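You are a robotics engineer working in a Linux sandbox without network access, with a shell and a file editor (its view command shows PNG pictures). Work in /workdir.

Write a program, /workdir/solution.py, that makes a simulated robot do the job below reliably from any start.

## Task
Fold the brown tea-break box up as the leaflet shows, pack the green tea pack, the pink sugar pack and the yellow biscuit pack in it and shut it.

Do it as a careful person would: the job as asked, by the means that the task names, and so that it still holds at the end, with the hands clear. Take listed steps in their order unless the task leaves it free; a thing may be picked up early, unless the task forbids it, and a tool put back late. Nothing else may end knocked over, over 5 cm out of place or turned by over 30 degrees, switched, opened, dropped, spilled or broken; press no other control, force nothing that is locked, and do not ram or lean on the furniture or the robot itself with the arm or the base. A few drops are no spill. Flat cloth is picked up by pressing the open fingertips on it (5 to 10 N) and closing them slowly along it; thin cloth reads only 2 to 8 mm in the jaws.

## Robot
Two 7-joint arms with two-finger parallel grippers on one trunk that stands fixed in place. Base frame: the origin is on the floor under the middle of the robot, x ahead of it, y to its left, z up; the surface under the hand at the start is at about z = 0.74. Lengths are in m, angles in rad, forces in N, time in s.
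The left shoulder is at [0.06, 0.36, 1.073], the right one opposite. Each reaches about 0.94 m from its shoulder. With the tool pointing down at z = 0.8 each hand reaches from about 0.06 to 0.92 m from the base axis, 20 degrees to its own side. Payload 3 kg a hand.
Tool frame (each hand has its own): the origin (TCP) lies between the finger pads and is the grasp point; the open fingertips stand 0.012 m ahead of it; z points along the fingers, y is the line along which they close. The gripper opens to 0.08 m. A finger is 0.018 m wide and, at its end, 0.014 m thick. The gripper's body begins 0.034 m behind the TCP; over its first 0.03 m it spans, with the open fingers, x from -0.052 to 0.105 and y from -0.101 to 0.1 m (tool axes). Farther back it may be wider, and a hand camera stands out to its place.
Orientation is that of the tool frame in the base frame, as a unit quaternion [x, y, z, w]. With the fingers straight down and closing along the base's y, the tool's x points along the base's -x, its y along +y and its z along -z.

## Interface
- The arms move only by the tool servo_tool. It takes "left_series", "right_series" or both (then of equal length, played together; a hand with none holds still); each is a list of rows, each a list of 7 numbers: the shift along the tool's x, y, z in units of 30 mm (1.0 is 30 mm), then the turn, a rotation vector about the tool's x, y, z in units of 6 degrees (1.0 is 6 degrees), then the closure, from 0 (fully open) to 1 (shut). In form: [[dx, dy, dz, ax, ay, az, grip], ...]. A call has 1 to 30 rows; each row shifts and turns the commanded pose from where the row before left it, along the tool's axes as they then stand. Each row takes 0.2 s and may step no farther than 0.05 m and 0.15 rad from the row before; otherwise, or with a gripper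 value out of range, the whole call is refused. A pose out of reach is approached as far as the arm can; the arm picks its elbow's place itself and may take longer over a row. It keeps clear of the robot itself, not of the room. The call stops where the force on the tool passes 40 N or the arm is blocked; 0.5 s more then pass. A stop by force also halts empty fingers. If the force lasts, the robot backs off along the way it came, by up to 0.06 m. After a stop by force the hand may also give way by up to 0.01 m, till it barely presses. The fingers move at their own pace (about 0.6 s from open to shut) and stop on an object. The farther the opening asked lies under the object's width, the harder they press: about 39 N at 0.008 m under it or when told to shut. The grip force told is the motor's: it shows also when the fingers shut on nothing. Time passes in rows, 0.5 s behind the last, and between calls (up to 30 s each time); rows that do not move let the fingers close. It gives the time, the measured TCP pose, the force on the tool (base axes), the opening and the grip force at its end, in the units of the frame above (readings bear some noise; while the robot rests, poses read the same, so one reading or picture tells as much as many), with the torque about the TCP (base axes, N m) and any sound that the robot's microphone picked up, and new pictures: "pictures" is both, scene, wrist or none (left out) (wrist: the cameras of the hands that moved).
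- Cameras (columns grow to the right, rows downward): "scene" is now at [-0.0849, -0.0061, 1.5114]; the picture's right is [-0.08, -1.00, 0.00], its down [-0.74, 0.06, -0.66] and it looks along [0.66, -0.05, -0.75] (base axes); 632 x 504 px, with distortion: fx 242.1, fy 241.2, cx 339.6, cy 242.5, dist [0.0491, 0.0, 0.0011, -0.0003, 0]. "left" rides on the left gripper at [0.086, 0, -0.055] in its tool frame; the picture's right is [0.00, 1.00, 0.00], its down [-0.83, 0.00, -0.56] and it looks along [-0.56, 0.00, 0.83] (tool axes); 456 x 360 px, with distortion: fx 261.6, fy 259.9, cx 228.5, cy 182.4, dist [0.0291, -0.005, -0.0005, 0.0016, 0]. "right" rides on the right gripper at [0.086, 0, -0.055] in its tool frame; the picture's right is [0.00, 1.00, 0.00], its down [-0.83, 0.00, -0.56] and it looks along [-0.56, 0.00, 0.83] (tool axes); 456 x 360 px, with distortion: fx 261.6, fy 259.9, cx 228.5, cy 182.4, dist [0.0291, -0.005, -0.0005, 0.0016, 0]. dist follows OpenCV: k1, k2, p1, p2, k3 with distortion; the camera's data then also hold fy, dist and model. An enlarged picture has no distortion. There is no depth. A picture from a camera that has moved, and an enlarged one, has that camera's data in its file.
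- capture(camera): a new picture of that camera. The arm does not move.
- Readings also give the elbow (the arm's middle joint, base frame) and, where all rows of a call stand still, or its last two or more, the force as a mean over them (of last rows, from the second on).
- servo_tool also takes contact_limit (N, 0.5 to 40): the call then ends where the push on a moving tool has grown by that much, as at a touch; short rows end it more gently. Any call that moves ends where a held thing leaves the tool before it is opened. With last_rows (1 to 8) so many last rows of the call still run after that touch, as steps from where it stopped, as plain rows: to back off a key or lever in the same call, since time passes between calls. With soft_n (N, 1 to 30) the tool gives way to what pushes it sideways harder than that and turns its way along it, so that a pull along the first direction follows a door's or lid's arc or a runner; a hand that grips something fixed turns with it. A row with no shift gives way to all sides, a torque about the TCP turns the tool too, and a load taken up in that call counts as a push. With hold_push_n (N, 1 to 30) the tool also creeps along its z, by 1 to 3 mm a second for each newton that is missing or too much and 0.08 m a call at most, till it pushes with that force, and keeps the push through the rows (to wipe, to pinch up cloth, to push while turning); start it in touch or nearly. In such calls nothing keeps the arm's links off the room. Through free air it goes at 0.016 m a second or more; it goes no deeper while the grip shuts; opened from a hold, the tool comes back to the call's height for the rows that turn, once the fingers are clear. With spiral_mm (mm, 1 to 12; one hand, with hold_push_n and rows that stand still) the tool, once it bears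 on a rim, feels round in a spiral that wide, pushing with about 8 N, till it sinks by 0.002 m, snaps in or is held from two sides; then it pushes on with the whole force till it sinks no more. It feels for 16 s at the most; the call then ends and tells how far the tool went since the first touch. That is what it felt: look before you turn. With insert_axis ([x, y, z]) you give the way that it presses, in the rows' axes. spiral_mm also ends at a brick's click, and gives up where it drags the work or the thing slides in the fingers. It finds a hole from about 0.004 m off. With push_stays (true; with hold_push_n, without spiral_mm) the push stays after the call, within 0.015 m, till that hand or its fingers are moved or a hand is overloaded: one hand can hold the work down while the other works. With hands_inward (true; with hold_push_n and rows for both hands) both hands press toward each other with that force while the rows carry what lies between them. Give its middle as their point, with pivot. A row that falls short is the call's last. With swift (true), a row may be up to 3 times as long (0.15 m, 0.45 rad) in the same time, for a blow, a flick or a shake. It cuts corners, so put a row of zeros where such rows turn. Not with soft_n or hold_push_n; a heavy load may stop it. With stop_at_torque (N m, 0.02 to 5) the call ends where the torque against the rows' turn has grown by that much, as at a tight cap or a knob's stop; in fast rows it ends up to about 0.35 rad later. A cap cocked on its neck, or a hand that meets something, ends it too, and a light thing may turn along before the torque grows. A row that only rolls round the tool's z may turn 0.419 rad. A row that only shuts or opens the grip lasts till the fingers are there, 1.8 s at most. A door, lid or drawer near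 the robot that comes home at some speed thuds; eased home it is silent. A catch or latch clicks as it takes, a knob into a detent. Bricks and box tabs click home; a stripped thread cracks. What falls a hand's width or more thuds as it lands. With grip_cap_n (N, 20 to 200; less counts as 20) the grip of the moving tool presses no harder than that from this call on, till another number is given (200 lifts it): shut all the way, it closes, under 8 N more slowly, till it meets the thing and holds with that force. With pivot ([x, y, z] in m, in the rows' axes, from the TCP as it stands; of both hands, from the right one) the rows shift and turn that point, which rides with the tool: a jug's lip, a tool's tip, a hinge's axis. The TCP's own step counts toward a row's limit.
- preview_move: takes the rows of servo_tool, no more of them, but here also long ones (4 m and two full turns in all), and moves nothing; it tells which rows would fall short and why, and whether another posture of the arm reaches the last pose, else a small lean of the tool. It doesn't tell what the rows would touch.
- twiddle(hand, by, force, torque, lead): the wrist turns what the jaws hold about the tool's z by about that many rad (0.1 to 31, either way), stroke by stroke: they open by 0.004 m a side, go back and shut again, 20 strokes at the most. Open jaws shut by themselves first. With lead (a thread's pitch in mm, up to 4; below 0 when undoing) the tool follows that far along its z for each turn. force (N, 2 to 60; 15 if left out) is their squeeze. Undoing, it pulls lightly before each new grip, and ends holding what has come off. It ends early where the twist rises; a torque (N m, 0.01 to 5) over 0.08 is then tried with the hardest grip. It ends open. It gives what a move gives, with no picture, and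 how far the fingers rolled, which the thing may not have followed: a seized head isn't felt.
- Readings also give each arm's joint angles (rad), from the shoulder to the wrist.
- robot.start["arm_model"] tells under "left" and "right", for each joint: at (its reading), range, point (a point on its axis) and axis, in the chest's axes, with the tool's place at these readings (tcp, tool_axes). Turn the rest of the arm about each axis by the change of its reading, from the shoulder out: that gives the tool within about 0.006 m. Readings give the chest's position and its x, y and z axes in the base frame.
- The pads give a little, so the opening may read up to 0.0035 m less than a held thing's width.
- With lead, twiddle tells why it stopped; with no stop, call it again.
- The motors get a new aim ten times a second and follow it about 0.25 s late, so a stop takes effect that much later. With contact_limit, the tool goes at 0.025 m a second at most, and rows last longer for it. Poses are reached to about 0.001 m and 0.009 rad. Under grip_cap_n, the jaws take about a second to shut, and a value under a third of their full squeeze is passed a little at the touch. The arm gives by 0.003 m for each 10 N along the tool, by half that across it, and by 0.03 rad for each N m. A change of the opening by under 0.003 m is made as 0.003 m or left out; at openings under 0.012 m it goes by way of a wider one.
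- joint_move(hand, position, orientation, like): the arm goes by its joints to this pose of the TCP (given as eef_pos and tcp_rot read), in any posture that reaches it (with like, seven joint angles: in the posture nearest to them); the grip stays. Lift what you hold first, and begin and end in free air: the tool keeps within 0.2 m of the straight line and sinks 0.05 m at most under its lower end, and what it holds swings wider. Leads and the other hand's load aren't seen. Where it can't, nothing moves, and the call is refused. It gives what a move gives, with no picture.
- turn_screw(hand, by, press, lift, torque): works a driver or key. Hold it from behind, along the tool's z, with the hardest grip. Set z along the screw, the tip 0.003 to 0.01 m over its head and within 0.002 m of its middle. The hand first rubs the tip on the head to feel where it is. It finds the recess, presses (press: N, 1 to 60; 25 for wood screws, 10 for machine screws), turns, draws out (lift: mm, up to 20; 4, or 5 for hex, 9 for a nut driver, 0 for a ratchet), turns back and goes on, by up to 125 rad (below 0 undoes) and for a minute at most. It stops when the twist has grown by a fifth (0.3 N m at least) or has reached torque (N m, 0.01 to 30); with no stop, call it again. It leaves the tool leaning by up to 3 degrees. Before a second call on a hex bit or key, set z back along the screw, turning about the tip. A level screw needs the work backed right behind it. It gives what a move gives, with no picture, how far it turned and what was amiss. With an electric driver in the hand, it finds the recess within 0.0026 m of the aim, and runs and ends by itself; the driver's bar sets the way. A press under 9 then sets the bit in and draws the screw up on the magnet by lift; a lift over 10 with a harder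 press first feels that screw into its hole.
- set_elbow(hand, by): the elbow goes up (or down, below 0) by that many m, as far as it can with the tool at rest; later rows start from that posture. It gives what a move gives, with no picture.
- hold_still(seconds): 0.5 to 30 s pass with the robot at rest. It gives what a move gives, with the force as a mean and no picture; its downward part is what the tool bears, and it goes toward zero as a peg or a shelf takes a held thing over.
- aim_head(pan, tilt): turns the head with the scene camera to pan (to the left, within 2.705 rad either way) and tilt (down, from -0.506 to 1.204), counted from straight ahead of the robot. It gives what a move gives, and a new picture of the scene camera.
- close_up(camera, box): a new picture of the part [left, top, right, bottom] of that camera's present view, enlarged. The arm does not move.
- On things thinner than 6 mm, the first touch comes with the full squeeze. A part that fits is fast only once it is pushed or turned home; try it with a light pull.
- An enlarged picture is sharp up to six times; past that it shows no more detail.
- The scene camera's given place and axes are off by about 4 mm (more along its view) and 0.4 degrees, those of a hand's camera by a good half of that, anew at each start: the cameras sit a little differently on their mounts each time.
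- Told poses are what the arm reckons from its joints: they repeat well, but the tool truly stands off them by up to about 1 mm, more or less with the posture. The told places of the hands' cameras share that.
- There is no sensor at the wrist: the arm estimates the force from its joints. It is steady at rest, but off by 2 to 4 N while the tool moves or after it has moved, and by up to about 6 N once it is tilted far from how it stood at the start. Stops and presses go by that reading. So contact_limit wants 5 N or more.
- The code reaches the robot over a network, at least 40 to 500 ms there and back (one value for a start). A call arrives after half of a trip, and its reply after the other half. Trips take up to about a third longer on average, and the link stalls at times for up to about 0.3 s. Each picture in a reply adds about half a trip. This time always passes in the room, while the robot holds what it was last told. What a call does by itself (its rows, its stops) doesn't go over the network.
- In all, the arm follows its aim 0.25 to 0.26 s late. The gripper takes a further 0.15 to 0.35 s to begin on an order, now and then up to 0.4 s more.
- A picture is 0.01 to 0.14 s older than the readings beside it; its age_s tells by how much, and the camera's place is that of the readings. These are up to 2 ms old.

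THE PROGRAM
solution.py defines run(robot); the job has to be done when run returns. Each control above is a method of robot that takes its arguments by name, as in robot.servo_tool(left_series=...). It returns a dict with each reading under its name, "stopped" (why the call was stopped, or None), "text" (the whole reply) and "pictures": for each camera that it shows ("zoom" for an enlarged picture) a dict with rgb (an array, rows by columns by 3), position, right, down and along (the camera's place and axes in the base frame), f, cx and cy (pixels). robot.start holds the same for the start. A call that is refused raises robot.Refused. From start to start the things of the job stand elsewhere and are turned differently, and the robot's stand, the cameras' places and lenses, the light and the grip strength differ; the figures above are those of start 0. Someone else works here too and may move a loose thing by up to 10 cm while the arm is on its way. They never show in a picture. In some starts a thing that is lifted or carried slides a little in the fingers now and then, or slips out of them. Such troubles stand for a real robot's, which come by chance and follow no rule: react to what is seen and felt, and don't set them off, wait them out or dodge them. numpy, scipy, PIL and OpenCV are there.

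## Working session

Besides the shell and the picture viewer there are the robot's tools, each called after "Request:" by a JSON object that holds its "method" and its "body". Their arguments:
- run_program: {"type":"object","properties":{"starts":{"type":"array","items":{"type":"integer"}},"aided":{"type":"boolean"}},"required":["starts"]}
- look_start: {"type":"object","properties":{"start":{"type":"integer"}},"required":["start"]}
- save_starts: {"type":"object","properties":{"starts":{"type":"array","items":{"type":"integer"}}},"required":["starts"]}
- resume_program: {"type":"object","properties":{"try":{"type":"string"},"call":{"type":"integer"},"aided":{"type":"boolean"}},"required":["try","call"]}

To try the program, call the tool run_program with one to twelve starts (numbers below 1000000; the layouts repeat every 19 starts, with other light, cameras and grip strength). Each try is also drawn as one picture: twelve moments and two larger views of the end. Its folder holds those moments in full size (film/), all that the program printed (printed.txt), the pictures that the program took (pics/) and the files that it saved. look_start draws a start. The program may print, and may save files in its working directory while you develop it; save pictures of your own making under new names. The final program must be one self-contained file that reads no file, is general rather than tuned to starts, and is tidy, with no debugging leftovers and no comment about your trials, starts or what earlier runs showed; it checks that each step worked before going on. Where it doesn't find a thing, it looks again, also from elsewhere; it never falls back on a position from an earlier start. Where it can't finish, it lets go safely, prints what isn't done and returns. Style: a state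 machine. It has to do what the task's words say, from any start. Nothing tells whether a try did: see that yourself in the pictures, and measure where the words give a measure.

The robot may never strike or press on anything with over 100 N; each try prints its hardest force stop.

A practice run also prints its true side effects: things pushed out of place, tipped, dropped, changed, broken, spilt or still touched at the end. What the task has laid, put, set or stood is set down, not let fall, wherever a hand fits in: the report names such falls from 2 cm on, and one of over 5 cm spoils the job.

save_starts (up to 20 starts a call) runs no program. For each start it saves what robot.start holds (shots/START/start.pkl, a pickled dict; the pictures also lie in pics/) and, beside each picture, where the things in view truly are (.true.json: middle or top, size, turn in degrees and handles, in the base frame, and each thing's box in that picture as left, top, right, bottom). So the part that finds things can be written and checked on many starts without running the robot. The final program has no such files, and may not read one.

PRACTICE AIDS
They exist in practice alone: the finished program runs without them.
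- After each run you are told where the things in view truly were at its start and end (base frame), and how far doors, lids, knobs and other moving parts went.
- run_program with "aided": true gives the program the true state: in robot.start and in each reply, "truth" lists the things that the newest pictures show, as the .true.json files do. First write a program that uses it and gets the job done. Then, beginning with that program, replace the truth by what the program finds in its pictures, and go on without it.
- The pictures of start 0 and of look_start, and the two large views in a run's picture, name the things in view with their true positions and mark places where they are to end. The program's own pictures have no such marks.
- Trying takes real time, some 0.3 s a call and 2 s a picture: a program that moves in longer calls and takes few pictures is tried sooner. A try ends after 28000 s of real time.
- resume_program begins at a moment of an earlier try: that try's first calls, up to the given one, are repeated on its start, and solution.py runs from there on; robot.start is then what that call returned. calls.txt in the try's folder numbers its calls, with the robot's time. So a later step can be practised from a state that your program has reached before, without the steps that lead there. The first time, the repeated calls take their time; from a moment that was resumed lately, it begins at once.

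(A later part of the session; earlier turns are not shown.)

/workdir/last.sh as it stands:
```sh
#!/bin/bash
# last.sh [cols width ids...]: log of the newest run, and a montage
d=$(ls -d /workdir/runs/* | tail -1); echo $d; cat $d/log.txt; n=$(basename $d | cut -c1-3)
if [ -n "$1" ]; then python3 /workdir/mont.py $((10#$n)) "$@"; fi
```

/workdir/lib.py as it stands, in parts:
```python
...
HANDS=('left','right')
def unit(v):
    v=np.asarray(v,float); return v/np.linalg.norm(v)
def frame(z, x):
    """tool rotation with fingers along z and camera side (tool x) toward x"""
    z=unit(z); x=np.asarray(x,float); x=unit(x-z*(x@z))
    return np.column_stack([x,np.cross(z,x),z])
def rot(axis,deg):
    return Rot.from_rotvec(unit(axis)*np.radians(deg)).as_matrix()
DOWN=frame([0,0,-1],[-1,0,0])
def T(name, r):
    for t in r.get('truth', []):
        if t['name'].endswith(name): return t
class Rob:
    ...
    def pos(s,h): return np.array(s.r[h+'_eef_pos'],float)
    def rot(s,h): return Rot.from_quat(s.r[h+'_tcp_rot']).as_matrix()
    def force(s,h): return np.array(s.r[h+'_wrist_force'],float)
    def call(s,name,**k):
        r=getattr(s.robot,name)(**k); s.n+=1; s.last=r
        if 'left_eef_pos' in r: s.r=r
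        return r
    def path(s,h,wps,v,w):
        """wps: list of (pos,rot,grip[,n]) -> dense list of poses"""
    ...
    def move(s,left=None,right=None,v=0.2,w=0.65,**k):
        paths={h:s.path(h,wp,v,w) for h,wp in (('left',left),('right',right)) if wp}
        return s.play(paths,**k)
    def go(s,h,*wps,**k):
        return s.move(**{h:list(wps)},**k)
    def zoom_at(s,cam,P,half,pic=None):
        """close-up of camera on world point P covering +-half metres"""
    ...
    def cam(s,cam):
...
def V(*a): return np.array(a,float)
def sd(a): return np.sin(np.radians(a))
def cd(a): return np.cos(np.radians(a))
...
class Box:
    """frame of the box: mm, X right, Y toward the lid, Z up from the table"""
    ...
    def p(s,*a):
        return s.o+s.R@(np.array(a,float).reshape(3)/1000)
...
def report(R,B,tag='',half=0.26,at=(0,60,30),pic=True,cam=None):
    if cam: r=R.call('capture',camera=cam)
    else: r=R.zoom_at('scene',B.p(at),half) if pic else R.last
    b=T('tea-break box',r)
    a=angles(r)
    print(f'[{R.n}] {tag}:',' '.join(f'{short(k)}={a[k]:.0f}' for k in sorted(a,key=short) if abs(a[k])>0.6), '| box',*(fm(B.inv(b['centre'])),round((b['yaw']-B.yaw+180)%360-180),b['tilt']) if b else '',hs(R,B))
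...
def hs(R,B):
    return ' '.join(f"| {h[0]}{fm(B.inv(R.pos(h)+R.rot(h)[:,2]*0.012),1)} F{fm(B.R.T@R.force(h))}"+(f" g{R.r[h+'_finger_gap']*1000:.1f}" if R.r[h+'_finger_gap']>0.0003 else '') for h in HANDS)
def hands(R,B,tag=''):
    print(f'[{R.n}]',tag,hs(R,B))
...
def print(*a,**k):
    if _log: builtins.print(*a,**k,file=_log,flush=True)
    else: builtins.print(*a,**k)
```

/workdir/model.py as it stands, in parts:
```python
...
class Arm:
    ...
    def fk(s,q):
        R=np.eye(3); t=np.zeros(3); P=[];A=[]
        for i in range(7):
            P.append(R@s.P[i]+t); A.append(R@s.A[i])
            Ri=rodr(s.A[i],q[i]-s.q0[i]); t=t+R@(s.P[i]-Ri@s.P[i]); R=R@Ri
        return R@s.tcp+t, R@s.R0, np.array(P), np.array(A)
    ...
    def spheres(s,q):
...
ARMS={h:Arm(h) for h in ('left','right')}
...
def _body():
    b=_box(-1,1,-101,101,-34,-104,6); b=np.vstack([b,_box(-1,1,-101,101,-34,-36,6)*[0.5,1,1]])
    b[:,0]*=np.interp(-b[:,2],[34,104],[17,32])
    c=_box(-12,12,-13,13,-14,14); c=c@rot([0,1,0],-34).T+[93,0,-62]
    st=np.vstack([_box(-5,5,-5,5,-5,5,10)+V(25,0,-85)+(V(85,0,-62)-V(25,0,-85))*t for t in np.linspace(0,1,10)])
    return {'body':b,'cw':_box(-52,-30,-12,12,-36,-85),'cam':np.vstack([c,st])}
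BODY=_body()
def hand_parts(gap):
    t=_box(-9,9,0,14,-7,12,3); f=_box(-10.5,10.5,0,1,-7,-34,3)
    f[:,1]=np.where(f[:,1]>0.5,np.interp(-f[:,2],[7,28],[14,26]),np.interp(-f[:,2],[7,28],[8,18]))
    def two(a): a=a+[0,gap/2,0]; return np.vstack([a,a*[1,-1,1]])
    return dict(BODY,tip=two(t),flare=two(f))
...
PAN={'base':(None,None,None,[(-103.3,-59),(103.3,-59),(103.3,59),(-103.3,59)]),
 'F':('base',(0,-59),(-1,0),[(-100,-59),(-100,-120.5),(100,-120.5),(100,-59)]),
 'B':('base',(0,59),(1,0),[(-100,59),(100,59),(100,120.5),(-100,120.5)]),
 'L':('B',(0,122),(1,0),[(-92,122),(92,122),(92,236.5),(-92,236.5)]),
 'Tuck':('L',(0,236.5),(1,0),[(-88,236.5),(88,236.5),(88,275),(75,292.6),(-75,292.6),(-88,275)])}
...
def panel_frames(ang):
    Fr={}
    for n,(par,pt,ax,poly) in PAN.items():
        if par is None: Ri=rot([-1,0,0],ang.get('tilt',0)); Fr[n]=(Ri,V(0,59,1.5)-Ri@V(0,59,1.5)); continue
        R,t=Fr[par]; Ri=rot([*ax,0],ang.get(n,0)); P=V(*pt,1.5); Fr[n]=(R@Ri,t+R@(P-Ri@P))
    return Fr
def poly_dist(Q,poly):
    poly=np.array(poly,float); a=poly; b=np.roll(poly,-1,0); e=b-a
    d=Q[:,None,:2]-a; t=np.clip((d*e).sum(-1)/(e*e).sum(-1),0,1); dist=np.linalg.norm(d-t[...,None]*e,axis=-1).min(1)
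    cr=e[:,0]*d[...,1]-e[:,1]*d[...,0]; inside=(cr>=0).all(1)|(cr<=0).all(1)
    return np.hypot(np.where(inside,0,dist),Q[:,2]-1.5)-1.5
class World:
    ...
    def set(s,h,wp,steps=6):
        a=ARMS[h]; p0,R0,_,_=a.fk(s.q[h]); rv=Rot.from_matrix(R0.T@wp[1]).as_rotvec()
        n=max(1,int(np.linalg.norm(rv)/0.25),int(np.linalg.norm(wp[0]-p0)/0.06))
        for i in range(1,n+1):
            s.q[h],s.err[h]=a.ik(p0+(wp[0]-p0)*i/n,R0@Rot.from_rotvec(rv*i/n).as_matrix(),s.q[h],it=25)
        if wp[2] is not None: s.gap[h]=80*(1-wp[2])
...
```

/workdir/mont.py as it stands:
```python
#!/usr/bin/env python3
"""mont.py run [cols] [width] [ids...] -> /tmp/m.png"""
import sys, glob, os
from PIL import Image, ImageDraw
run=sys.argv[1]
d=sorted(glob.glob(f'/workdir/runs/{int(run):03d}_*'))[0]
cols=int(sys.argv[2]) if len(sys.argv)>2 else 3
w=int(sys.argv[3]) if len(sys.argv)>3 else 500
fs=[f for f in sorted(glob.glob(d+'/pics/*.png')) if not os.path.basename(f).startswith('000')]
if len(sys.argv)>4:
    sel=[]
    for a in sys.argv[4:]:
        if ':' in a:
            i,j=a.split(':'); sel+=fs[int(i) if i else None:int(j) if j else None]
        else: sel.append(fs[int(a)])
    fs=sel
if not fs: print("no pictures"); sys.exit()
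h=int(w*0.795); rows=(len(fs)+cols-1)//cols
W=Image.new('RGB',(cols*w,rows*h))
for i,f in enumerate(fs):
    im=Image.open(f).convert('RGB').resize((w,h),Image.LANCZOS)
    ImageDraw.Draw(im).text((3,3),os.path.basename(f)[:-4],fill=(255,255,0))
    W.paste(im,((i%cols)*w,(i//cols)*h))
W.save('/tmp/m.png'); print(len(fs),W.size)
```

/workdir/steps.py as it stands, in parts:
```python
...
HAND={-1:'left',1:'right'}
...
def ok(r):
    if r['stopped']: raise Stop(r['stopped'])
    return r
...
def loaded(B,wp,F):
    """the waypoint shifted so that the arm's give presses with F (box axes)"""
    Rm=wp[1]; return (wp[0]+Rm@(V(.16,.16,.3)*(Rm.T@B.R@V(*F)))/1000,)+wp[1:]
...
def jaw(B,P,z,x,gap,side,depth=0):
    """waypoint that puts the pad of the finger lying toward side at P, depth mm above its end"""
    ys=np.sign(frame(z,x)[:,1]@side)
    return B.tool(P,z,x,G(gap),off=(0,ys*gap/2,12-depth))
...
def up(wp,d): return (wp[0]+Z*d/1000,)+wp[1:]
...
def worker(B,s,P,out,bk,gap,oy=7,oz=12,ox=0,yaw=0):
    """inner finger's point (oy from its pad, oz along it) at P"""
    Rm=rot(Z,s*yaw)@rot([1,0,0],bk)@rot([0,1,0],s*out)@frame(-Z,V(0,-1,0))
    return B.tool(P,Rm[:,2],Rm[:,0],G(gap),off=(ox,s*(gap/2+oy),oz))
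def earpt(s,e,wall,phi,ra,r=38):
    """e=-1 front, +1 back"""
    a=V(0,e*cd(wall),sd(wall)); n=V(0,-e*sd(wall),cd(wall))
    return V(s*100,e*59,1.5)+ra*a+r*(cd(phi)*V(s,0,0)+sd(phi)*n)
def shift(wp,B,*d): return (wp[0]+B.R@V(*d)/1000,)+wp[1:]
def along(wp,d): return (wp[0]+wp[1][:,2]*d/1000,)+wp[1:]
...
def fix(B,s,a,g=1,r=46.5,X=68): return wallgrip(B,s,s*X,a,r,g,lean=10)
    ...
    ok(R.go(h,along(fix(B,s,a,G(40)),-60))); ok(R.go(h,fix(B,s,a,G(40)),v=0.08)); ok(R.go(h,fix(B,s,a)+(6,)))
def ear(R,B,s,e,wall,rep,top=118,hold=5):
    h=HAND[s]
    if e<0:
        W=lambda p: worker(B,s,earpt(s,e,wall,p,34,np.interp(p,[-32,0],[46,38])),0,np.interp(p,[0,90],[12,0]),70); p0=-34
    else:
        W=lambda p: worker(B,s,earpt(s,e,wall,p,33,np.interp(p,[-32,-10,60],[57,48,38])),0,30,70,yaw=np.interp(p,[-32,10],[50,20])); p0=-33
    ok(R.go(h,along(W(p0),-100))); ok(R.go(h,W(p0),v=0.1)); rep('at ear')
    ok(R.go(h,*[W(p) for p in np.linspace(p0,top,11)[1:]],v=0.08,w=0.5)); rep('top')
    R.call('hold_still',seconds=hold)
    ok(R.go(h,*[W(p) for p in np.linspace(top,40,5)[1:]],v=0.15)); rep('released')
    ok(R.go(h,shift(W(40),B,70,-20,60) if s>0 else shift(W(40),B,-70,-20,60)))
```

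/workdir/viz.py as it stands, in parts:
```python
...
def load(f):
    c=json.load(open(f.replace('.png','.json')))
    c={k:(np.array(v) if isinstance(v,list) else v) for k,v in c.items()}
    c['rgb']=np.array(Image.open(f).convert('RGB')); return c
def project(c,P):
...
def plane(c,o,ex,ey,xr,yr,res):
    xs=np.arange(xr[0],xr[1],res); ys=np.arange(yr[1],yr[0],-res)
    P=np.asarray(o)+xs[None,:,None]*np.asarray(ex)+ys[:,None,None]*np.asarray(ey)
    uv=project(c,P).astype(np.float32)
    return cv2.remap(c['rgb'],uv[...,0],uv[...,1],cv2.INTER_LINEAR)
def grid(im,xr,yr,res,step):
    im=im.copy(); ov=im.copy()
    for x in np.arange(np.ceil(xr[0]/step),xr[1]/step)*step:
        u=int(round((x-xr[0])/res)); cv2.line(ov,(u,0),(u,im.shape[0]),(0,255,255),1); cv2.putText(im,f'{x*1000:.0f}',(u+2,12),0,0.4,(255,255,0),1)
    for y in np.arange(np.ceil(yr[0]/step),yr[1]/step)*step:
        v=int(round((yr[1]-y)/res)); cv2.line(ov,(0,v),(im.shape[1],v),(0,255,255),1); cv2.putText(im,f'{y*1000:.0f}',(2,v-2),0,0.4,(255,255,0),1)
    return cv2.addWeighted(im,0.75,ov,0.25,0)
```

View /tmp/m.png

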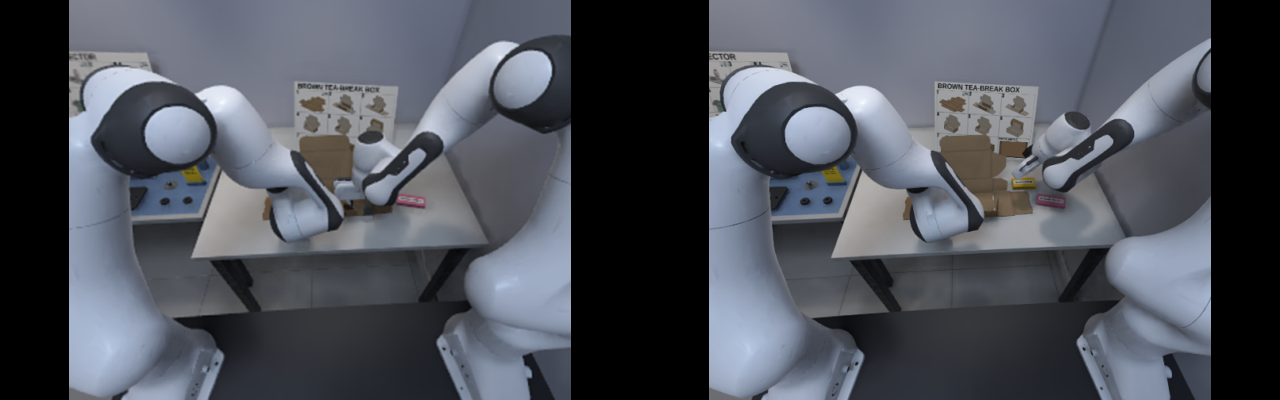

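```bash
cd /workdir; cat > t.py <<'E'
from model import *; from steps import *
for B,y0,bk in ((Box(.53,0.05,-90),50,30),(Box(.53,0.05,-90),42,30),(Box(.53,0.05,-80),45,30),(Box(.53,0.05,-100),45,30),(Box(.57,0.05,-90),45,30)):
  W=World(B); out=[]
  s=1
  W.set('right',(B.p(240,0,190),DOWN,0))
  for e,wall in ((-1,72),(1,72)):
    if e<0: Wp=lambda p: worker(B,s,earpt(s,e,wall,p,34,np.interp(p,[-32,0],[46,38])),0,np.interp(p,[0,90],[12,0]),70)
    else: Wp=lambda p: worker(B,s,earpt(s,e,wall,p,33,np.interp(p,[-32,-10,60],[57,48,38])),0,bk,70,yaw=np.interp(p,[-32,10],[y0,20]))
    for wp in (along(Wp(-33),-60),Wp(-33),Wp(10),Wp(118),Wp(40)):
        W.set('right',wp); q=W.q['right']; S=ARMS['right'].spheres(q); P=ARMS['right'].fk(q)[2]
        out.append(f'{P[3][1]:.2f}/{(S[:,1]-S[:,3]).min():.2f}')
  print(B.o[:2]*100,B.yaw,y0,*out)
E
python3 t.py
```

```text
[53.  5.] -90 50 -0.30/-0.42 -0.26/-0.42 -0.28/-0.42 -0.30/-0.42 -0.30/-0.42 -0.43/-0.54 -0.40/-0.51 -0.24/-0.42 -0.20/-0.42 -0.23/-0.42
[53.  5.] -90 42 -0.30/-0.42 -0.26/-0.42 -0.28/-0.42 -0.30/-0.42 -0.30/-0.42 -0.39/-0.50 -0.36/-0.47 -0.23/-0.42 -0.20/-0.42 -0.22/-0.42
[53.  5.] -80 45 -0.30/-0.42 -0.27/-0.42 -0.29/-0.42 -0.30/-0.42 -0.30/-0.42 -0.43/-0.54 -0.40/-0.51 -0.28/-0.42 -0.24/-0.42 -0.27/-0.42
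[53.  5.] -100 45 -0.30/-0.42 -0.27/-0.42 -0.28/-0.42 -0.29/-0.42 -0.29/-0.42 -0.32/-0.43 -0.29/-0.42 -0.19/-0.42 -0.17/-0.42 -0.19/-0.42
[57.  5.] -90 45 -0.29/-0.42 -0.26/-0.42 -0.28/-0.42 -0.29/-0.42 -0.29/-0.42 -0.41/-0.52 -0.39/-0.50 -0.26/-0.42 -0.21/-0.42 -0.24/-0.42
```

```bash
cd /workdir; sed -i 's/yaw=np.interp(p,\[-32,10\],\[50,20\])/yaw=np.interp(p,[-32,10],[42,20])/; s/ok(R.go(h,along(W(p0),-100))); ok(R.go(h,W(p0),v=0.1))/ok(R.go(h,along(W(p0),-60))); ok(R.go(h,W(p0),v=0.1))/' steps.py
python3 - <<'E'
s=open('/workdir/lib.py').read()
s=s.replace("""if R.r[h+'_finger_gap']>0.0003 else '') for h in HANDS)""","""if R.r[h+'_finger_gap']>0.0003 else '') for h in HANDS)+f" e{R.r['right_elbow'][1]:.2f}" """)
open('/workdir/lib.py','w').write(s)
E
cat >> steps.py <<'E'
def side(R,B,s,rep,Yc=-32):
    h=HAND[s]; o=HAND[-s]; LIFT=36; gap=46
    def W(x,z,out=20,gap=gap,oy=14): return worker(B,s,V(s*x,Yc,z),out,0,gap,oy=oy)
    def A(a,r,dz=0,**k): return W(103.3+r*cd(a),1.5+r*sd(a)+dz,**k)
    ok(R.move(**{o:[up(fix(B,-s,73),LIFT+12)],h:[W(245,90),W(245,LIFT)]},v=0.1)); rep('lifted')
    ok(R.go(h,W(226,LIFT),v=0.04)); rep('under')
    ok(R.go(o,fix(B,-s,73),v=0.05)); rep('lowered')
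    ok(R.go(h,A(25,124),A(35,122),A(45,118),v=0.06)); rep('45')
    ok(R.go(h,A(55,112),A(65,106),A(75,102),v=0.06)); rep('75')
    ok(R.move(**{o:[fix(B,-s,82),fix(B,-s,90)],h:[A(80,102),A(84,102)]},v=0.05)); rep('F90')
    def C(b,r=38,**k): return W(102+r*cd(b),68+r*sd(b),**k)
    ok(R.go(h,C(90),C(105),C(120),C(135),v=0.06)); rep('135')
    ok(R.go(h,C(150),C(165),C(180),v=0.06)); rep('180')
E
cat > solution.py <<'E'
import sys; sys.path.insert(0,'/workdir')
from steps import *
def run(robot):
    R=Rob(robot); R.cam('scene')
    B=Box(.53,0,-90); B2=Box(.53,0.05,-90)
    def rep(tag,Bx=B2): report(R,Bx,tag,half=0.15,at=(110,0,60))
    try:
        r=robot.preview_move(right_series=[[0,0,-1,0,0,0,0]]); print({k:v for k,v in r.items()})
        ok(R.go('left',up(fix(B,-1,72),1),up(fix(B2,-1,72),1),v=0.08,w=0.4)); ok(R.go('left',loaded(B2,fix(B2,-1,72),(0,0,-12)),v=0.012))
        ear(R,B2,1,1,72,rep)
        side(R,B2,1,rep)
    except Stop: pass
E
```

```text
(no output)
```

Request:
{"method": "resume_program", "body": {"try": "035_start1", "call": 69, "aided": true}}

```text
start 1: the program ran to its end; ended at 127 s after 13 calls; force stops 0; side effects: tea mailer front is still touched; picture: runs/036_start1/film.png
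truly, at the start (base frame, m): brown tea-break box middle [0.456, 0.022, 0.741], turned -88.0 degrees; green tea pack middle [0.764, 0.262, 0.749], turned 165.0 degrees; brown tea-break box inside top [0.46, 0.022, 0.743], turned -88.0 degrees; pink sugar pack middle [0.527, -0.311, 0.748], turned -104.0 degrees; yellow biscuit pack middle [0.62, -0.225, 0.749], turned 92.0 degrees; brown tea-break box right lid wing middle [0.639, -0.088, 0.741], turned to 0.0 degrees (shut 90.0, open 0.0); brown tea-break box right inner wall middle [0.462, -0.182, 0.741], turned to 0.0 degrees (shut 90.0, open 0.0); brown tea-break box right back ear middle [0.549, -0.102, 0.741], turned to 0.0 degrees (shut 90.0, open 0.0); brown tea-break box left back ear middle [0.541, 0.15, 0.741], turned to 0.0 degrees (shut 90.0, open 0.0); brown tea-break box right wall top middle [0.461, -0.148, 0.741], turned to 0.0 degrees (shut 90.0, open 0.0); brown tea-break box left lid wing middle [0.633, 0.142, 0.741], turned to 0.0 degrees (shut 90.0, open 0.0); brown tea-break box left outer wall middle [0.452, 0.157, 0.741], turned to -0.0 degrees (shut 90.0, open 0.0); brown tea-break box left wall top middle [0.451, 0.191, 0.741], turned to 0.0 degrees (shut 90.0, open 0.0); brown tea-break box back wall middle [0.547, 0.024, 0.741], turned to -0.0 degrees (shut 90.0, open 0.0); brown tea-break box right outer wall middle [0.46, -0.113, 0.741], turned to -0.0 degrees (shut 90.0, open 0.0); brown tea-break box left inner wall middle [0.45, 0.226, 0.741], turned to 0.0 degrees (shut 90.0, open 0.0)
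truly, at the end (base frame, m): brown tea-break box middle [0.523, 0.051, 0.767], turned -90.0 degrees; pink sugar pack middle [0.527, -0.311, 0.748], turned -104.0 degrees; yellow biscuit pack middle [0.623, -0.224, 0.749], turned 89.0 degrees; brown tea-break box left front ear middle [0.46, 0.177, 0.821], turned to -0.0 degrees (shut 90.0, open 0.0); brown tea-break box front wall middle [0.46, 0.05, 0.82], turned to 50.0 degrees (shut 90.0, open 0.0); brown tea-break box right inner wall middle [0.524, -0.153, 0.765], turned to -0.0 degrees (shut 90.0, open 0.0); brown tea-break box left outer wall middle [0.523, 0.186, 0.77], turned to 0.5 degrees (shut 90.0, open 0.0); brown tea-break box right wall top middle [0.523, -0.118, 0.765], turned to -0.0 degrees (shut 90.0, open 0.0); brown tea-break box left wall top middle [0.523, 0.221, 0.77], turned to -0.1 degrees (shut 90.0, open 0.0); brown tea-break box right outer wall middle [0.523, -0.084, 0.765], turned to 1.0 degrees (shut 90.0, open 0.0); brown tea-break box left inner wall middle [0.523, 0.256, 0.771], turned to 0.1 degrees (shut 90.0, open 0.0); brown tea-break box right front ear middle [0.485, -0.053, 0.825], turned to 81.5 degrees (shut 90.0, open 0.0); brown tea-break box left back ear middle [0.598, 0.178, 0.767], turned to -1.3 degrees (shut 90.0, open 0.0); brown tea-break box back wall middle [0.599, 0.052, 0.767], turned to 69.9 degrees (shut 90.0, open 0.0); brown tea-break box right back ear middle [0.581, -0.06, 0.78], turned to 65.3 degrees (shut 90.0, open 0.0); brown tea-break box right lid wing middle [0.65, -0.061, 0.84], turned to 35.1 degrees (shut 90.0, open 0.0)
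truly, parts that move: brown tea-break box right lid wing turns from 90 (shut) to 0 (open) degrees: 0 at the start, 0 to 63.9 on the way, 35.1 at the end; brown tea-break box right inner wall turns from 90 (shut) to 0 (open) degrees: 0 at the start, 0 to 0 on the way, -0 at the end; brown tea-break box right back ear turns from 90 (shut) to 0 (open) degrees: 0 at the start, -3.6 to 113.8 on the way, 65.3 at the end; brown tea-break box left back ear turns from 90 (shut) to 0 (open) degrees: 0 at the start, -1.4 to 0 on the way, -1.3 at the end; brown tea-break box right wall top turns from 90 (shut) to 0 (open) degrees: 0 at the start, 0 to 0 on the way, -0 at the end; brown tea-break box left lid wing turns from 90 (shut) to 0 (open) degrees: 0 at the start, 0 to 0.2 on the way, 0.2 at the end; brown tea-break box left outer wall turns from 90 (shut) to 0 (open) degrees: -0 at the start, -0 to 0.5 on the way, 0.5 at the end; brown tea-break box left wall top turns from 90 (shut) to 0 (open) degrees: 0 at the start, -0.2 to 0 on the way, -0.1 at the end
```

```bash
cd /workdir; ./last.sh 4 380 1:
```

```text
/workdir/runs/036_start1
{'stopped': None, 'text': 'every row is in reach', 'every row is in reach': '', 'truth': [{'name': 'brown tea-break box', 'centre': [0.531, 0.0, 0.742], 'size': [0.206, 0.118, 0.003], 'yaw': -89.0, 'tilt': 0, 'foot_top_z': [0.74, 0.743]}, {'name': 'green tea pack', 'centre': [0.764, 0.262, 0.749], 'size': [0.1, 0.056, 0.018], 'yaw': 165.0, 'tilt': 0, 'foot_top_z': [0.74, 0.758]}, {'name': 'brown tea-break box inside', 'top': [0.535, 0.0, 0.743], 'size': [0.162, 0.091], 'yaw': -89.0}, {'name': 'pink sugar pack', 'centre': [0.527, -0.311, 0.748], 'size': [0.105, 0.045, 0.017], 'yaw': -104.0, 'tilt': 0, 'foot_top_z': [0.74, 0.757]}, {'name':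 'yellow biscuit pack', 'centre': [0.623, -0.224, 0.749], 'size': [0.09, 0.05, 0.018], 'yaw': 89.0, 'tilt': 0, 'foot_top_z': [0.74, 0.758]}, {'name': 'brown tea-break box left front ear', 'centre': [0.461, 0.125, 0.77], 'handles': [[0.462, 0.145, 0.766]], 'moves': 'turns', 'axis': [0.32, 0.0, -0.95], 'pivot': [0.46, 0.098, 0.772], 'now': -0.0, 'shut_open': [90.0, 0.0]}, {'name': 'brown tea-break box front wall', 'centre': [0.462, -0.001, 0.771], 'moves': 'turns', 'axis': [-0.01, 1.0, 0.0], 'pivot': [0.472, -0.001, 0.741], 'now': 71.3, 'shut_open': [90.0, 0.0]}, {'name': 'brown tea-break box left outer wall', 'centre': [0.529, 0.135, 0.742], 'moves': 'turns', 'axis': [1.0, 0.01, 0.0], 'pivot': [0.53, 0.103, 0.742], 'now': 0.2, 'shut_open': [90.0, 0.0]}, {'name': 'brown tea-break box left wall top', 'centre': [0.529, 0.169, 0.742], 'moves': 'turns', 'axis': [1.0, 0.01, 0.0], 'pivot': [0.529, 0.166, 0.742], 'now': -0.1, 'shut_open': [90.0, 0.0]}, {'name': 'brown tea-break box right inner wall', 'centre': [0.534, -0.205, 0.742], 'handles': [[0.534, -0.228, 0.742]], 'moves': 'turns', 'axis': [-1.0, -0.01, 0.0], 'pivot': [0.534, -0.174, 0.742], 'now': -0.0, 'shut_open': [90.0, 0.0]}, {'name': 'brown tea-break box right wall top', 'centre': [0.533, -0.17, 0.742], 'moves': 'turns', 'axis': [-1.0, -0.01, 0.0], 'pivot': [0.533, -0.167, 0.742], 'now': -0.0, 'shut_open': [90.0, 0.0]}, {'name': 'brown tea-break box left back ear', 'centre': [0.598, 0.127, 0.77], 'handles': [[0.597, 0.147, 0.766]], 'moves': 'turns', 'axis': [0.3, 0.0, 0.95], 'pivot': [0.598, 0.1, 0.772], 'now': -1.4, 'shut_open': [90.0, 0.0]}, {'name': 'brown tea-break box back wall', 'centre': [0.6, 0.0, 0.772], 'moves': 'turns', 'axis': [0.01, -1.0, 0.0], 'pivot': [0.59, 0.0, 0.742], 'now': 72.5, 'shut_open': [90.0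, 0.0]}, {'name': 'brown tea-break box right front ear', 'centre': [0.488, -0.105, 0.778], 'handles': [[0.509, -0.108, 0.781]], 'moves': 'turns', 'axis': [-0.32, 0.0, 0.95], 'pivot': [0.463, -0.101, 0.772], 'now': 81.7, 'shut_open': [90.0, 0.0]}, {'name': 'brown tea-break box left inner wall', 'centre': [0.528, 0.204, 0.742], 'handles': [[0.528, 0.227, 0.742]], 'moves': 'turns', 'axis': [1.0, 0.01, 0.0], 'pivot': [0.529, 0.173, 0.742], 'now': 0.1, 'shut_open': [90.0, 0.0]}, {'name': 'brown tea-break box right outer wall', 'centre': [0.533, -0.135, 0.742], 'moves': 'turns', 'axis': [-1.0, -0.01, 0.0], 'pivot': [0.533, -0.104, 0.742], 'now': 0.1, 'shut_open': [90.0, 0.0]}], 'pictures': {}}
[5] at ear: B=67 F=72 lBe=-1 rBe=-4 rLw=7 | box (-0,-2,1) 0 0 | l(-66.4,-69.6,29.2) F(1,-2,7) g2.9 | r(180.7,128.6,25.7) F(3,2,8) g69.5 e-0.37
[7] top: B=76 F=71 rBe=113 rFe=82 rLw=63 | box (-9,5,1) 5 0 | l(-69.0,-68.7,29.1) F(-2,0,3) g3.2 | r(122.1,52.1,43.3) F(4,-2,4) g70.2 e-0.19
[10] released: B=76 F=72 lBe=-1 rBe=66 rFe=82 rLw=35 | box (-2,0,1) 1 0 | l(-66.0,-69.1,28.8) F(-0,-1,5) g2.9 | r(170.6,58.8,41.0) F(1,-0,1) g70.2 e-0.22
  STOPPED: stopped in row 5 (right hand): the arm was blocked (forearm on something outside); the commanded pose is now the measured one
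2 (1520, 302)
```

View /tmp/m.png

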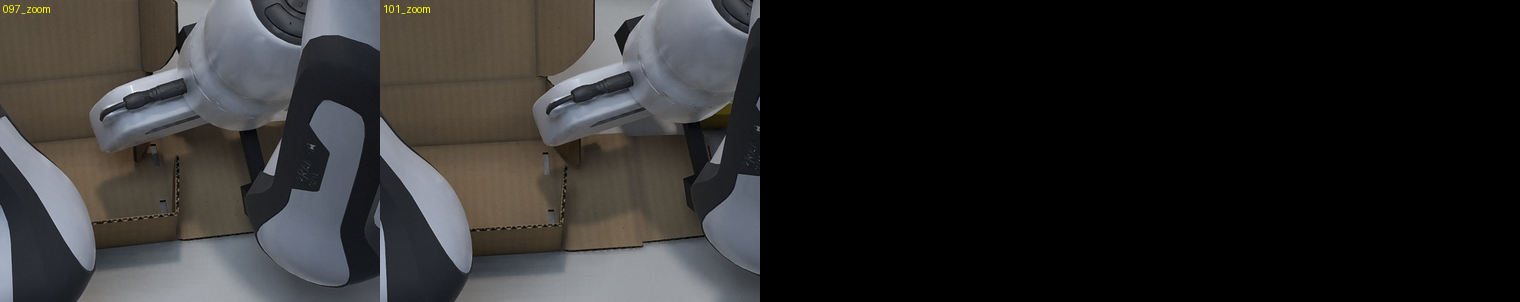

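```bash
cd /workdir; cat > over.py <<'E'
"""over.py: draw the hand model on a picture. usage: from over import *"""
from model import *; from viz import *
def overlay(f,poses,B=None,ang=None,k=1.0):
    c=load(f); im=cv2.resize(c['rgb'],None,fx=k,fy=k,interpolation=cv2.INTER_CUBIC)
    for p,R,gap in poses:
        for n,P in hand_parts(gap).items():
            if n=='body': P=P[::7]
            for u,v in project(c,p+P@R.T/1000)*k: cv2.circle(im,(int(u),int(v)),1,{'cw':(255,0,0),'cam':(0,255,0)}.get(n,(0,128,255)),-1)
    return im
E
cat > t.py <<'E'
from over import *; from steps import *
import glob
B=Box(.53,0.05,-90); s=1
W=lambda p: worker(B,s,earpt(s,1,72,p,33,np.interp(p,[-32,-10,60],[57,48,38])),0,30,70,yaw=np.interp(p,[-32,10],[42,20]))
fs=sorted(glob.glob('runs/036_start1/pics/*.png')); print(fs)
Image.fromarray(np.hstack([overlay(f,[(*W(p)[:2],70)],k=1.1) for f,p in zip(fs,(-33,40)) ][:1]+[overlay(fs[2],[(*W(40)[:2],70)],k=1.1)])).save('/tmp/m.png')
E
python3 t.py
```

```text
['runs/036_start1/pics/094_zoom.png', 'runs/036_start1/pics/097_zoom.png', 'runs/036_start1/pics/101_zoom.png']
```

View /tmp/m.png

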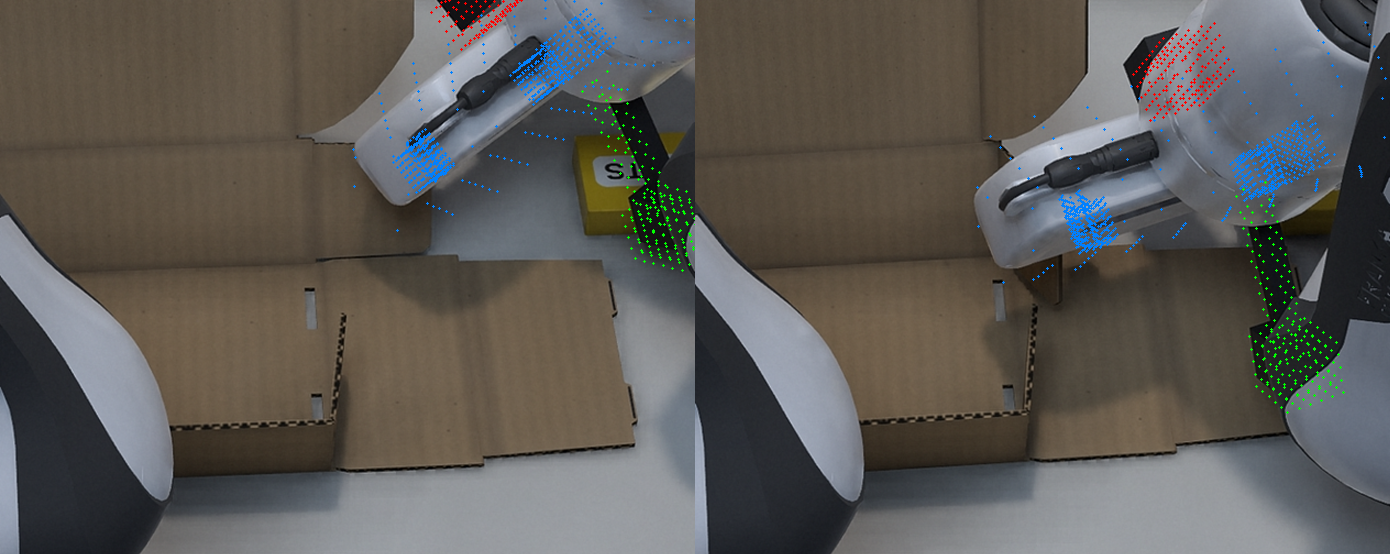

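```bash
cd /workdir; cat > solution.py <<'E'
import sys; sys.path.insert(0,'/workdir')
from steps import *
def run(robot):
    R=Rob(robot); c=R.cam('scene')
    P=V(.50,-.10,1.0); d=unit(P+V(0,0,.05)-c['position'])
    z=unit(-Z-d*(d@-Z)); x=np.cross(d,z); x*=np.sign(x[1])
    R.move(right=[(P,frame(z,-x),0.3)],left=[(V(.45,.42,1.0),DOWN,0)])
    r=R.zoom_at('scene',P-z*0.06,0.17)
    np.save('pose.npy',np.c_[R.pos('right'),R.rot('right')])
    R.move(right=[(P,frame(z,-x)@rot(Z,75),0.3)])
    r=R.zoom_at('scene',P-z*0.06,0.17)
    np.save('pose2.npy',np.c_[R.pos('right'),R.rot('right')])
E
```

```text
(no output)
```

Request:
{"method": "run_program", "body": {"starts": [1]}}

```text
start 1: the program ran to its end; ended at 6 s after 4 calls; force stops 0; side effects: none; picture: runs/037_start1/film.png
truly, at the start (base frame, m): brown tea-break box middle [0.456, 0.022, 0.741], turned -88.0 degrees; green tea pack middle [0.764, 0.262, 0.749], turned 165.0 degrees; brown tea-break box inside top [0.46, 0.022, 0.743], turned -88.0 degrees; pink sugar pack middle [0.527, -0.311, 0.748], turned -104.0 degrees; yellow biscuit pack middle [0.62, -0.225, 0.749], turned 92.0 degrees; brown tea-break box right lid wing middle [0.639, -0.088, 0.741], turned to 0.0 degrees (shut 90.0, open 0.0); brown tea-break box right inner wall middle [0.462, -0.182, 0.741], turned to 0.0 degrees (shut 90.0, open 0.0); brown tea-break box right back ear middle [0.549, -0.102, 0.741], turned to 0.0 degrees (shut 90.0, open 0.0); brown tea-break box left back ear middle [0.541, 0.15, 0.741], turned to 0.0 degrees (shut 90.0, open 0.0); brown tea-break box right wall top middle [0.461, -0.148, 0.741], turned to 0.0 degrees (shut 90.0, open 0.0); brown tea-break box left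 lid wing middle [0.633, 0.142, 0.741], turned to 0.0 degrees (shut 90.0, open 0.0); brown tea-break box left outer wall middle [0.452, 0.157, 0.741], turned to -0.0 degrees (shut 90.0, open 0.0); brown tea-break box left wall top middle [0.451, 0.191, 0.741], turned to 0.0 degrees (shut 90.0, open 0.0); brown tea-break box back wall middle [0.547, 0.024, 0.741], turned to -0.0 degrees (shut 90.0, open 0.0); brown tea-break box right outer wall middle [0.46, -0.113, 0.741], turned to -0.0 degrees (shut 90.0, open 0.0); brown tea-break box left inner wall middle [0.45, 0.226, 0.741], turned to 0.0 degrees (shut 90.0, open 0.0)
truly, at the end (base frame, m): brown tea-break box middle [0.456, 0.022, 0.741], turned -88.0 degrees; green tea pack middle [0.764, 0.262, 0.749], turned 165.0 degrees; brown tea-break box inside top [0.46, 0.022, 0.743], turned -88.0 degrees; pink sugar pack middle [0.527, -0.311, 0.748], turned -104.0 degrees; yellow biscuit pack middle [0.62, -0.225, 0.749], turned 92.0 degrees; brown tea-break box right outer wall middle [0.46, -0.113, 0.741], turned to -0.0 degrees (shut 90.0, open 0.0); brown tea-break box right back ear middle [0.549, -0.102, 0.741], turned to 0.0 degrees (shut 90.0, open 0.0); brown tea-break box right wall top middle [0.461, -0.148, 0.741], turned to 0.0 degrees (shut 90.0, open 0.0); brown tea-break box right inner wall middle [0.462, -0.182, 0.741], turned to 0.0 degrees (shut 90.0, open 0.0); brown tea-break box right front ear middle [0.371, -0.107, 0.741], turned to -0.0 degrees (shut 90.0, open 0.0); brown tea-break box back wall middle [0.547, 0.024, 0.741], turned to -0.0 degrees (shut 90.0, open 0.0); brown tea-break box right lid wing middle [0.639, -0.088, 0.741], turned to 0.0 degrees (shut 90.0, open 0.0);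 thumb nut middle [0.575, 0.52, 0.747], turned -90.0 degrees; cup sign middle [0.666, 0.515, 0.795], turned -90.0 degrees; brown tea-break box front wall middle [0.366, 0.019, 0.741], turned to 0.0 degrees (shut 90.0, open 0.0); brown tea-break box lid middle [0.635, 0.027, 0.741], turned to -0.0 degrees (shut 90.0, open 0.0)
truly, parts that move: brown tea-break box right lid wing turns from 90 (shut) to 0 (open) degrees: 0 at the start, 0 to 0 on the way, 0 at the end; brown tea-break box right inner wall turns from 90 (shut) to 0 (open) degrees: 0 at the start, 0 to 0 on the way, 0 at the end; brown tea-break box right back ear turns from 90 (shut) to 0 (open) degrees: 0 at the start, 0 to 0 on the way, 0 at the end; brown tea-break box left back ear turns from 90 (shut) to 0 (open) degrees: 0 at the start, 0 to 0 on the way, 0 at the end; brown tea-break box right wall top turns from 90 (shut) to 0 (open) degrees: 0 at the start, 0 to 0 on the way, 0 at the end; brown tea-break box left lid wing turns from 90 (shut) to 0 (open) degrees: 0 at the start, 0 to 0 on the way, 0 at the end; brown tea-break box left outer wall turns from 90 (shut) to 0 (open) degrees: -0 at the start, -0 to -0 on the way, -0 at the end; brown tea-break box left wall top turns from 90 (shut) to 0 (open) degrees: 0 at the start, 0 to 0 on the way, 0 at the end
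```

```bash
cd /workdir; cat runs/037*/log.txt; cat > t.py <<'E'
from over import *
import glob
fs=sorted(glob.glob('runs/037_start1/pics/*zoom.png')); ims=[]
for f,n,ax in zip(fs,('pose','pose2'),(0,1)):
    M=np.load(f'runs/037_start1/{n}.npy'); c=load(f); xr=(-.13,.13); yr=(-.03,.17); res=.0004
    ims.append(grid(plane(c,M[:,0],M[:,1+ax],-M[:,3],xr,yr,res),xr,yr,res,.02))
Image.fromarray(np.hstack(ims)).save('/tmp/m.png')
E
python3 t.py
```

```text
(no output)
```

View /tmp/m.png

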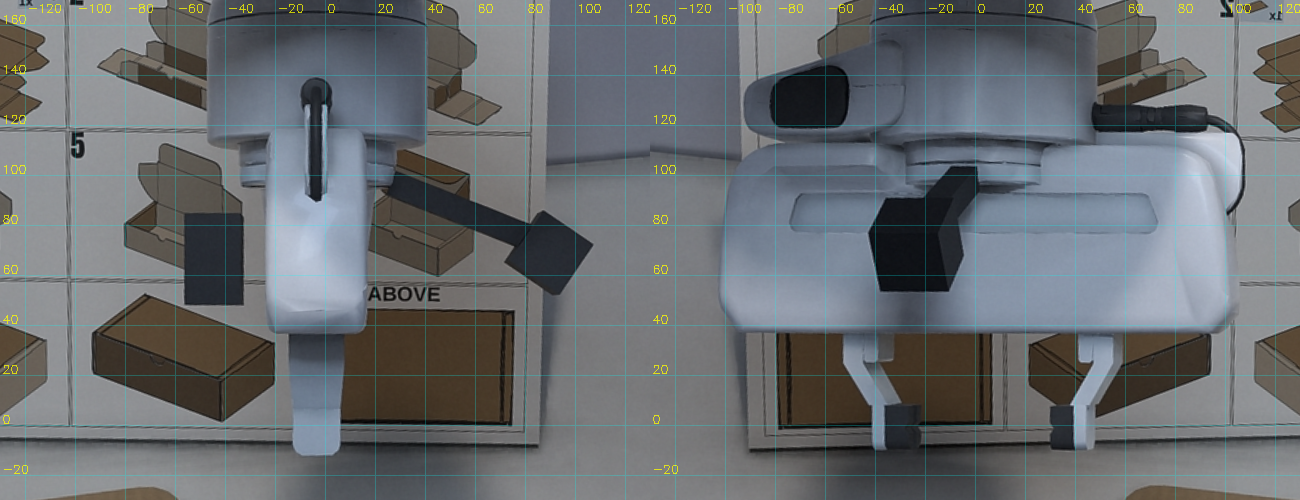

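```bash
cd /workdir; sed -i "s/'cw':_box(-52,-30,-12,12,-36,-85)/'cw':_box(-52,-30,-25,25,-48,-85)/; s/np.interp(-b\[:,2\],\[34,104\],\[17,32\])/np.interp(-b[:,2],[34,104],[19,26])/" model.py
cat > t.py <<'E'
from model import *; from steps import *
B=Box(.53,0,-90); s=1
HP=hand_parts(80)
def cloud(wp,d=V(0,0,0)): return {k:((wp[0]+P@wp[1].T/1000)-B.o)@B.R*1000+d for k,P in HP.items()}
def dist(C,ang,n,keys=None):
    R,t=panel_frames(ang)[n]; return min((poly_dist((Q-t)@R,PAN[n][3]).min(),k) for k,Q in C.items() if not keys or k in keys)
def sim(path,Bw,d):
    e=-1; out=[]; worst=(99,)
    for i,(a,b) in enumerate(zip(path,path[1:])):
        for t in np.linspace(0,1,5)[1:]:
            wp=(a[0]+(b[0]-a[0])*t,a[1]@Rot.from_rotvec(Rot.from_matrix(a[1].T@b[1]).as_rotvec()*t).as_matrix())
            C=cloud(wp,d); ang=dict(F=72,B=Bw,rFe=82,rLw=7)
            for de in (0,*[x*sg for x in range(2,60,2) for sg in (1,-1)]):
                if dist(C,dict(ang,rBe=e+de),'rBe',('tip','flare','body'))[0]>0.3: e+=de; break
            for n in ('L','rLw','F','rFe'): worst=min(worst,(*dist(C,ang,n),n,i))
        out.append(e)
    return out,f'{worst[0]:.0f} {worst[1:]}'
def mk(tab):
    return [worker(B,s,earpt(s,1,73,p,ra,r),0,bk,80,yaw=y) for p,r,ra,bk,y in tab]
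tab=[(-15,80,60,30,35),(-19,76,36,30,35),(-21,60,36,30,35),(-5,53,35,30,22),(15,48,34,28,8),(40,42,34,26,5),(70,38,34,24,5),(100,38,34,22,8),(122,38,34,22,10)]
for Bw in (68,73,78):
    for d in (V(0,0,0),V(3,0,0),V(-3,0,0)): print(Bw,d,*sim(mk(tab),Bw,d))
E
python3 t.py
```

```text
68 [0. 0. 0.] [-1, -1, 21, 47, 65, 85, 117, 137] 20 ('cw', 'rLw', 7)
68 [3. 0. 0.] [-1, -1, 17, 39, 61, 83, 113, 135] 20 ('cw', 'rLw', 7)
68 [-3.  0.  0.] [-1, 1, 33, 51, 69, 91, 121, 139] 18 ('cw', 'rLw', 2)
73 [0. 0. 0.] [-1, -1, 21, 45, 65, 85, 119, 141] 10 ('cw', 'rLw', 7)
73 [3. 0. 0.] [-1, -1, 13, 37, 59, 81, 115, 137] 11 ('cw', 'rLw', 7)
73 [-3.  0.  0.] [-1, -1, 31, 51, 69, 91, 123, 143] 10 ('cw', 'rLw', 7)
78 [0. 0. 0.] [-1, -1, 19, 41, 61, 85, 123, 145] 0 ('cw', 'rLw', 7)
78 [3. 0. 0.] [-1, -1, 11, 39, 59, 81, 117, 141] 1 ('cw', 'rLw', 7)
78 [-3.  0.  0.] [-1, -1, 25, 47, 67, 89, 127, 147] -0 ('cw', 'rLw', 7)
```

```bash
cd /workdir; python3 - <<'E'
s=open('steps.py').read()
s=s[:s.index('def ear(')]
s+='''BACK_EAR=[(-15,80,60,30,35),(-19,76,36,30,35),(-21,60,36,30,35),(-5,53,35,30,22),(15,48,34,28,8),(40,42,34,26,5),(70,38,34,26,5),(100,38,34,26,8),(128,38,34,26,10)]
FRONT_EAR=[(-34,46,90,10,0),(-34,46,34,10,0),(-15,42,34,10,0),(15,38,34,8,0),(45,38,34,5,0),(75,38,34,0,0),(100,38,34,0,0),(120,38,34,0,0)]
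def ear(R,B,s,e,wall,rep,hold=5):
    h=HAND[s]
    W=[worker(B,s,earpt(s,e,wall,p,ra,r),0,bk,80,yaw=y) for p,r,ra,bk,y in (FRONT_EAR if e<0 else BACK_EAR)]
    ok(R.go(h,W[0])); ok(R.go(h,*W[1:3],v=0.1)); rep('at ear')
    ok(R.go(h,*W[3:],v=0.08,w=0.5)); rep('top')
    R.call('hold_still',seconds=hold)
    ok(R.go(h,W[-2],W[-3],W[-4],shift(W[-4],B,s*50,-10,50),v=0.15)); rep('released')
def raise_flap(R,B,s,rep,Yc=-30):
    h=HAND[s]
    def E(x,z,lean=3): return jaw(B,(s*x,Yc,z),V(-s*sd(lean),0,-cd(lean)),V(0,-1,0),80,V(s,0,0))
    def A(a,b): return E(103.3+(131.2-b)*cd(a),(131.2-b)*sd(a),3+0.15*a)
    ok(R.go(h,E(241,70),E(241,14))); ok(R.go(h,E(241,4),v=0.04)); ok(R.go(h,E(241,-0.3),v=0.012)); hands(R,B)
    f0=R.force(h); b=1.0; log=[]
    for a in (0,0,0,3,7,12,18,25):
        ok(R.go(h,A(a,b),v=np.interp(a,[0,14],[0.012,0.05])))
        n=(R.force(h)-f0)@B.R@V(s*cd(a),0,sd(a)); log.append(f'{a}:{b:.1f}/{n:.1f}'); b+=np.clip((5-n)/3,-1,1.5)
    print(*log); rep('25')
    ok(R.go(h,A(35,b+2),A(45,b+5),v=0.05)); rep('45')
    R.call('hold_still',seconds=4)
    ok(R.go(h,A(32,b),A(20,b-5),E(262,50),v=0.1)); rep('rest')
def roll(R,B,s,rep,Yc=-30):
    h=HAND[s]; o=HAND[-s]; gap=42
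    def W(x,z,out=0,gap=gap,oy=14): return worker(B,s,V(s*x,Yc,z),out,0,gap,oy=oy)
    ok(R.go(h,W(246,50),W(246,16),v=0.15)); ok(R.go(h,W(230,16),W(220,32),W(205,56),v=0.05)); rep('lead')
    ok(R.go(h,W(180,82),W(150,98),W(125,104),v=0.06)); rep('up')
    ok(R.move(**{o:[fix(B,-s,85),loaded(B,fix(B,-s,90),(0,0,-15))],h:[W(116,105),W(110,106)]},v=0.05)); rep('F90')
    def C(b,r=38,**k): return W(102+r*cd(b),68+r*sd(b),**k)
    ok(R.go(h,C(90),C(105),C(120),C(135),v=0.06)); rep('135')
    ok(R.go(h,C(150),C(165),C(180),v=0.06)); rep('180')
'''
open('steps.py','w').write(s)
E
cat > solution.py <<'E'
import sys; sys.path.insert(0,'/workdir')
from steps import *
def run(robot):
    R=Rob(robot); R.cam('scene')
    B=Box(.53,0,-90); B2=Box(.53,0.05,-90)
    def rep(tag,Bx=B2): report(R,Bx,tag,half=0.15,at=(130,0,60))
    try:
        ok(R.go('left',up(fix(B,-1,80),1),up(fix(B2,-1,80),1),v=0.08,w=0.4)); ok(R.go('left',loaded(B2,fix(B2,-1,80),(0,0,-22)),v=0.012))
        ear(R,B2,1,1,73,rep)
        raise_flap(R,B2,1,rep)
        roll(R,B2,1,rep)
    except Stop: pass
E
```

```text
(no output)
```

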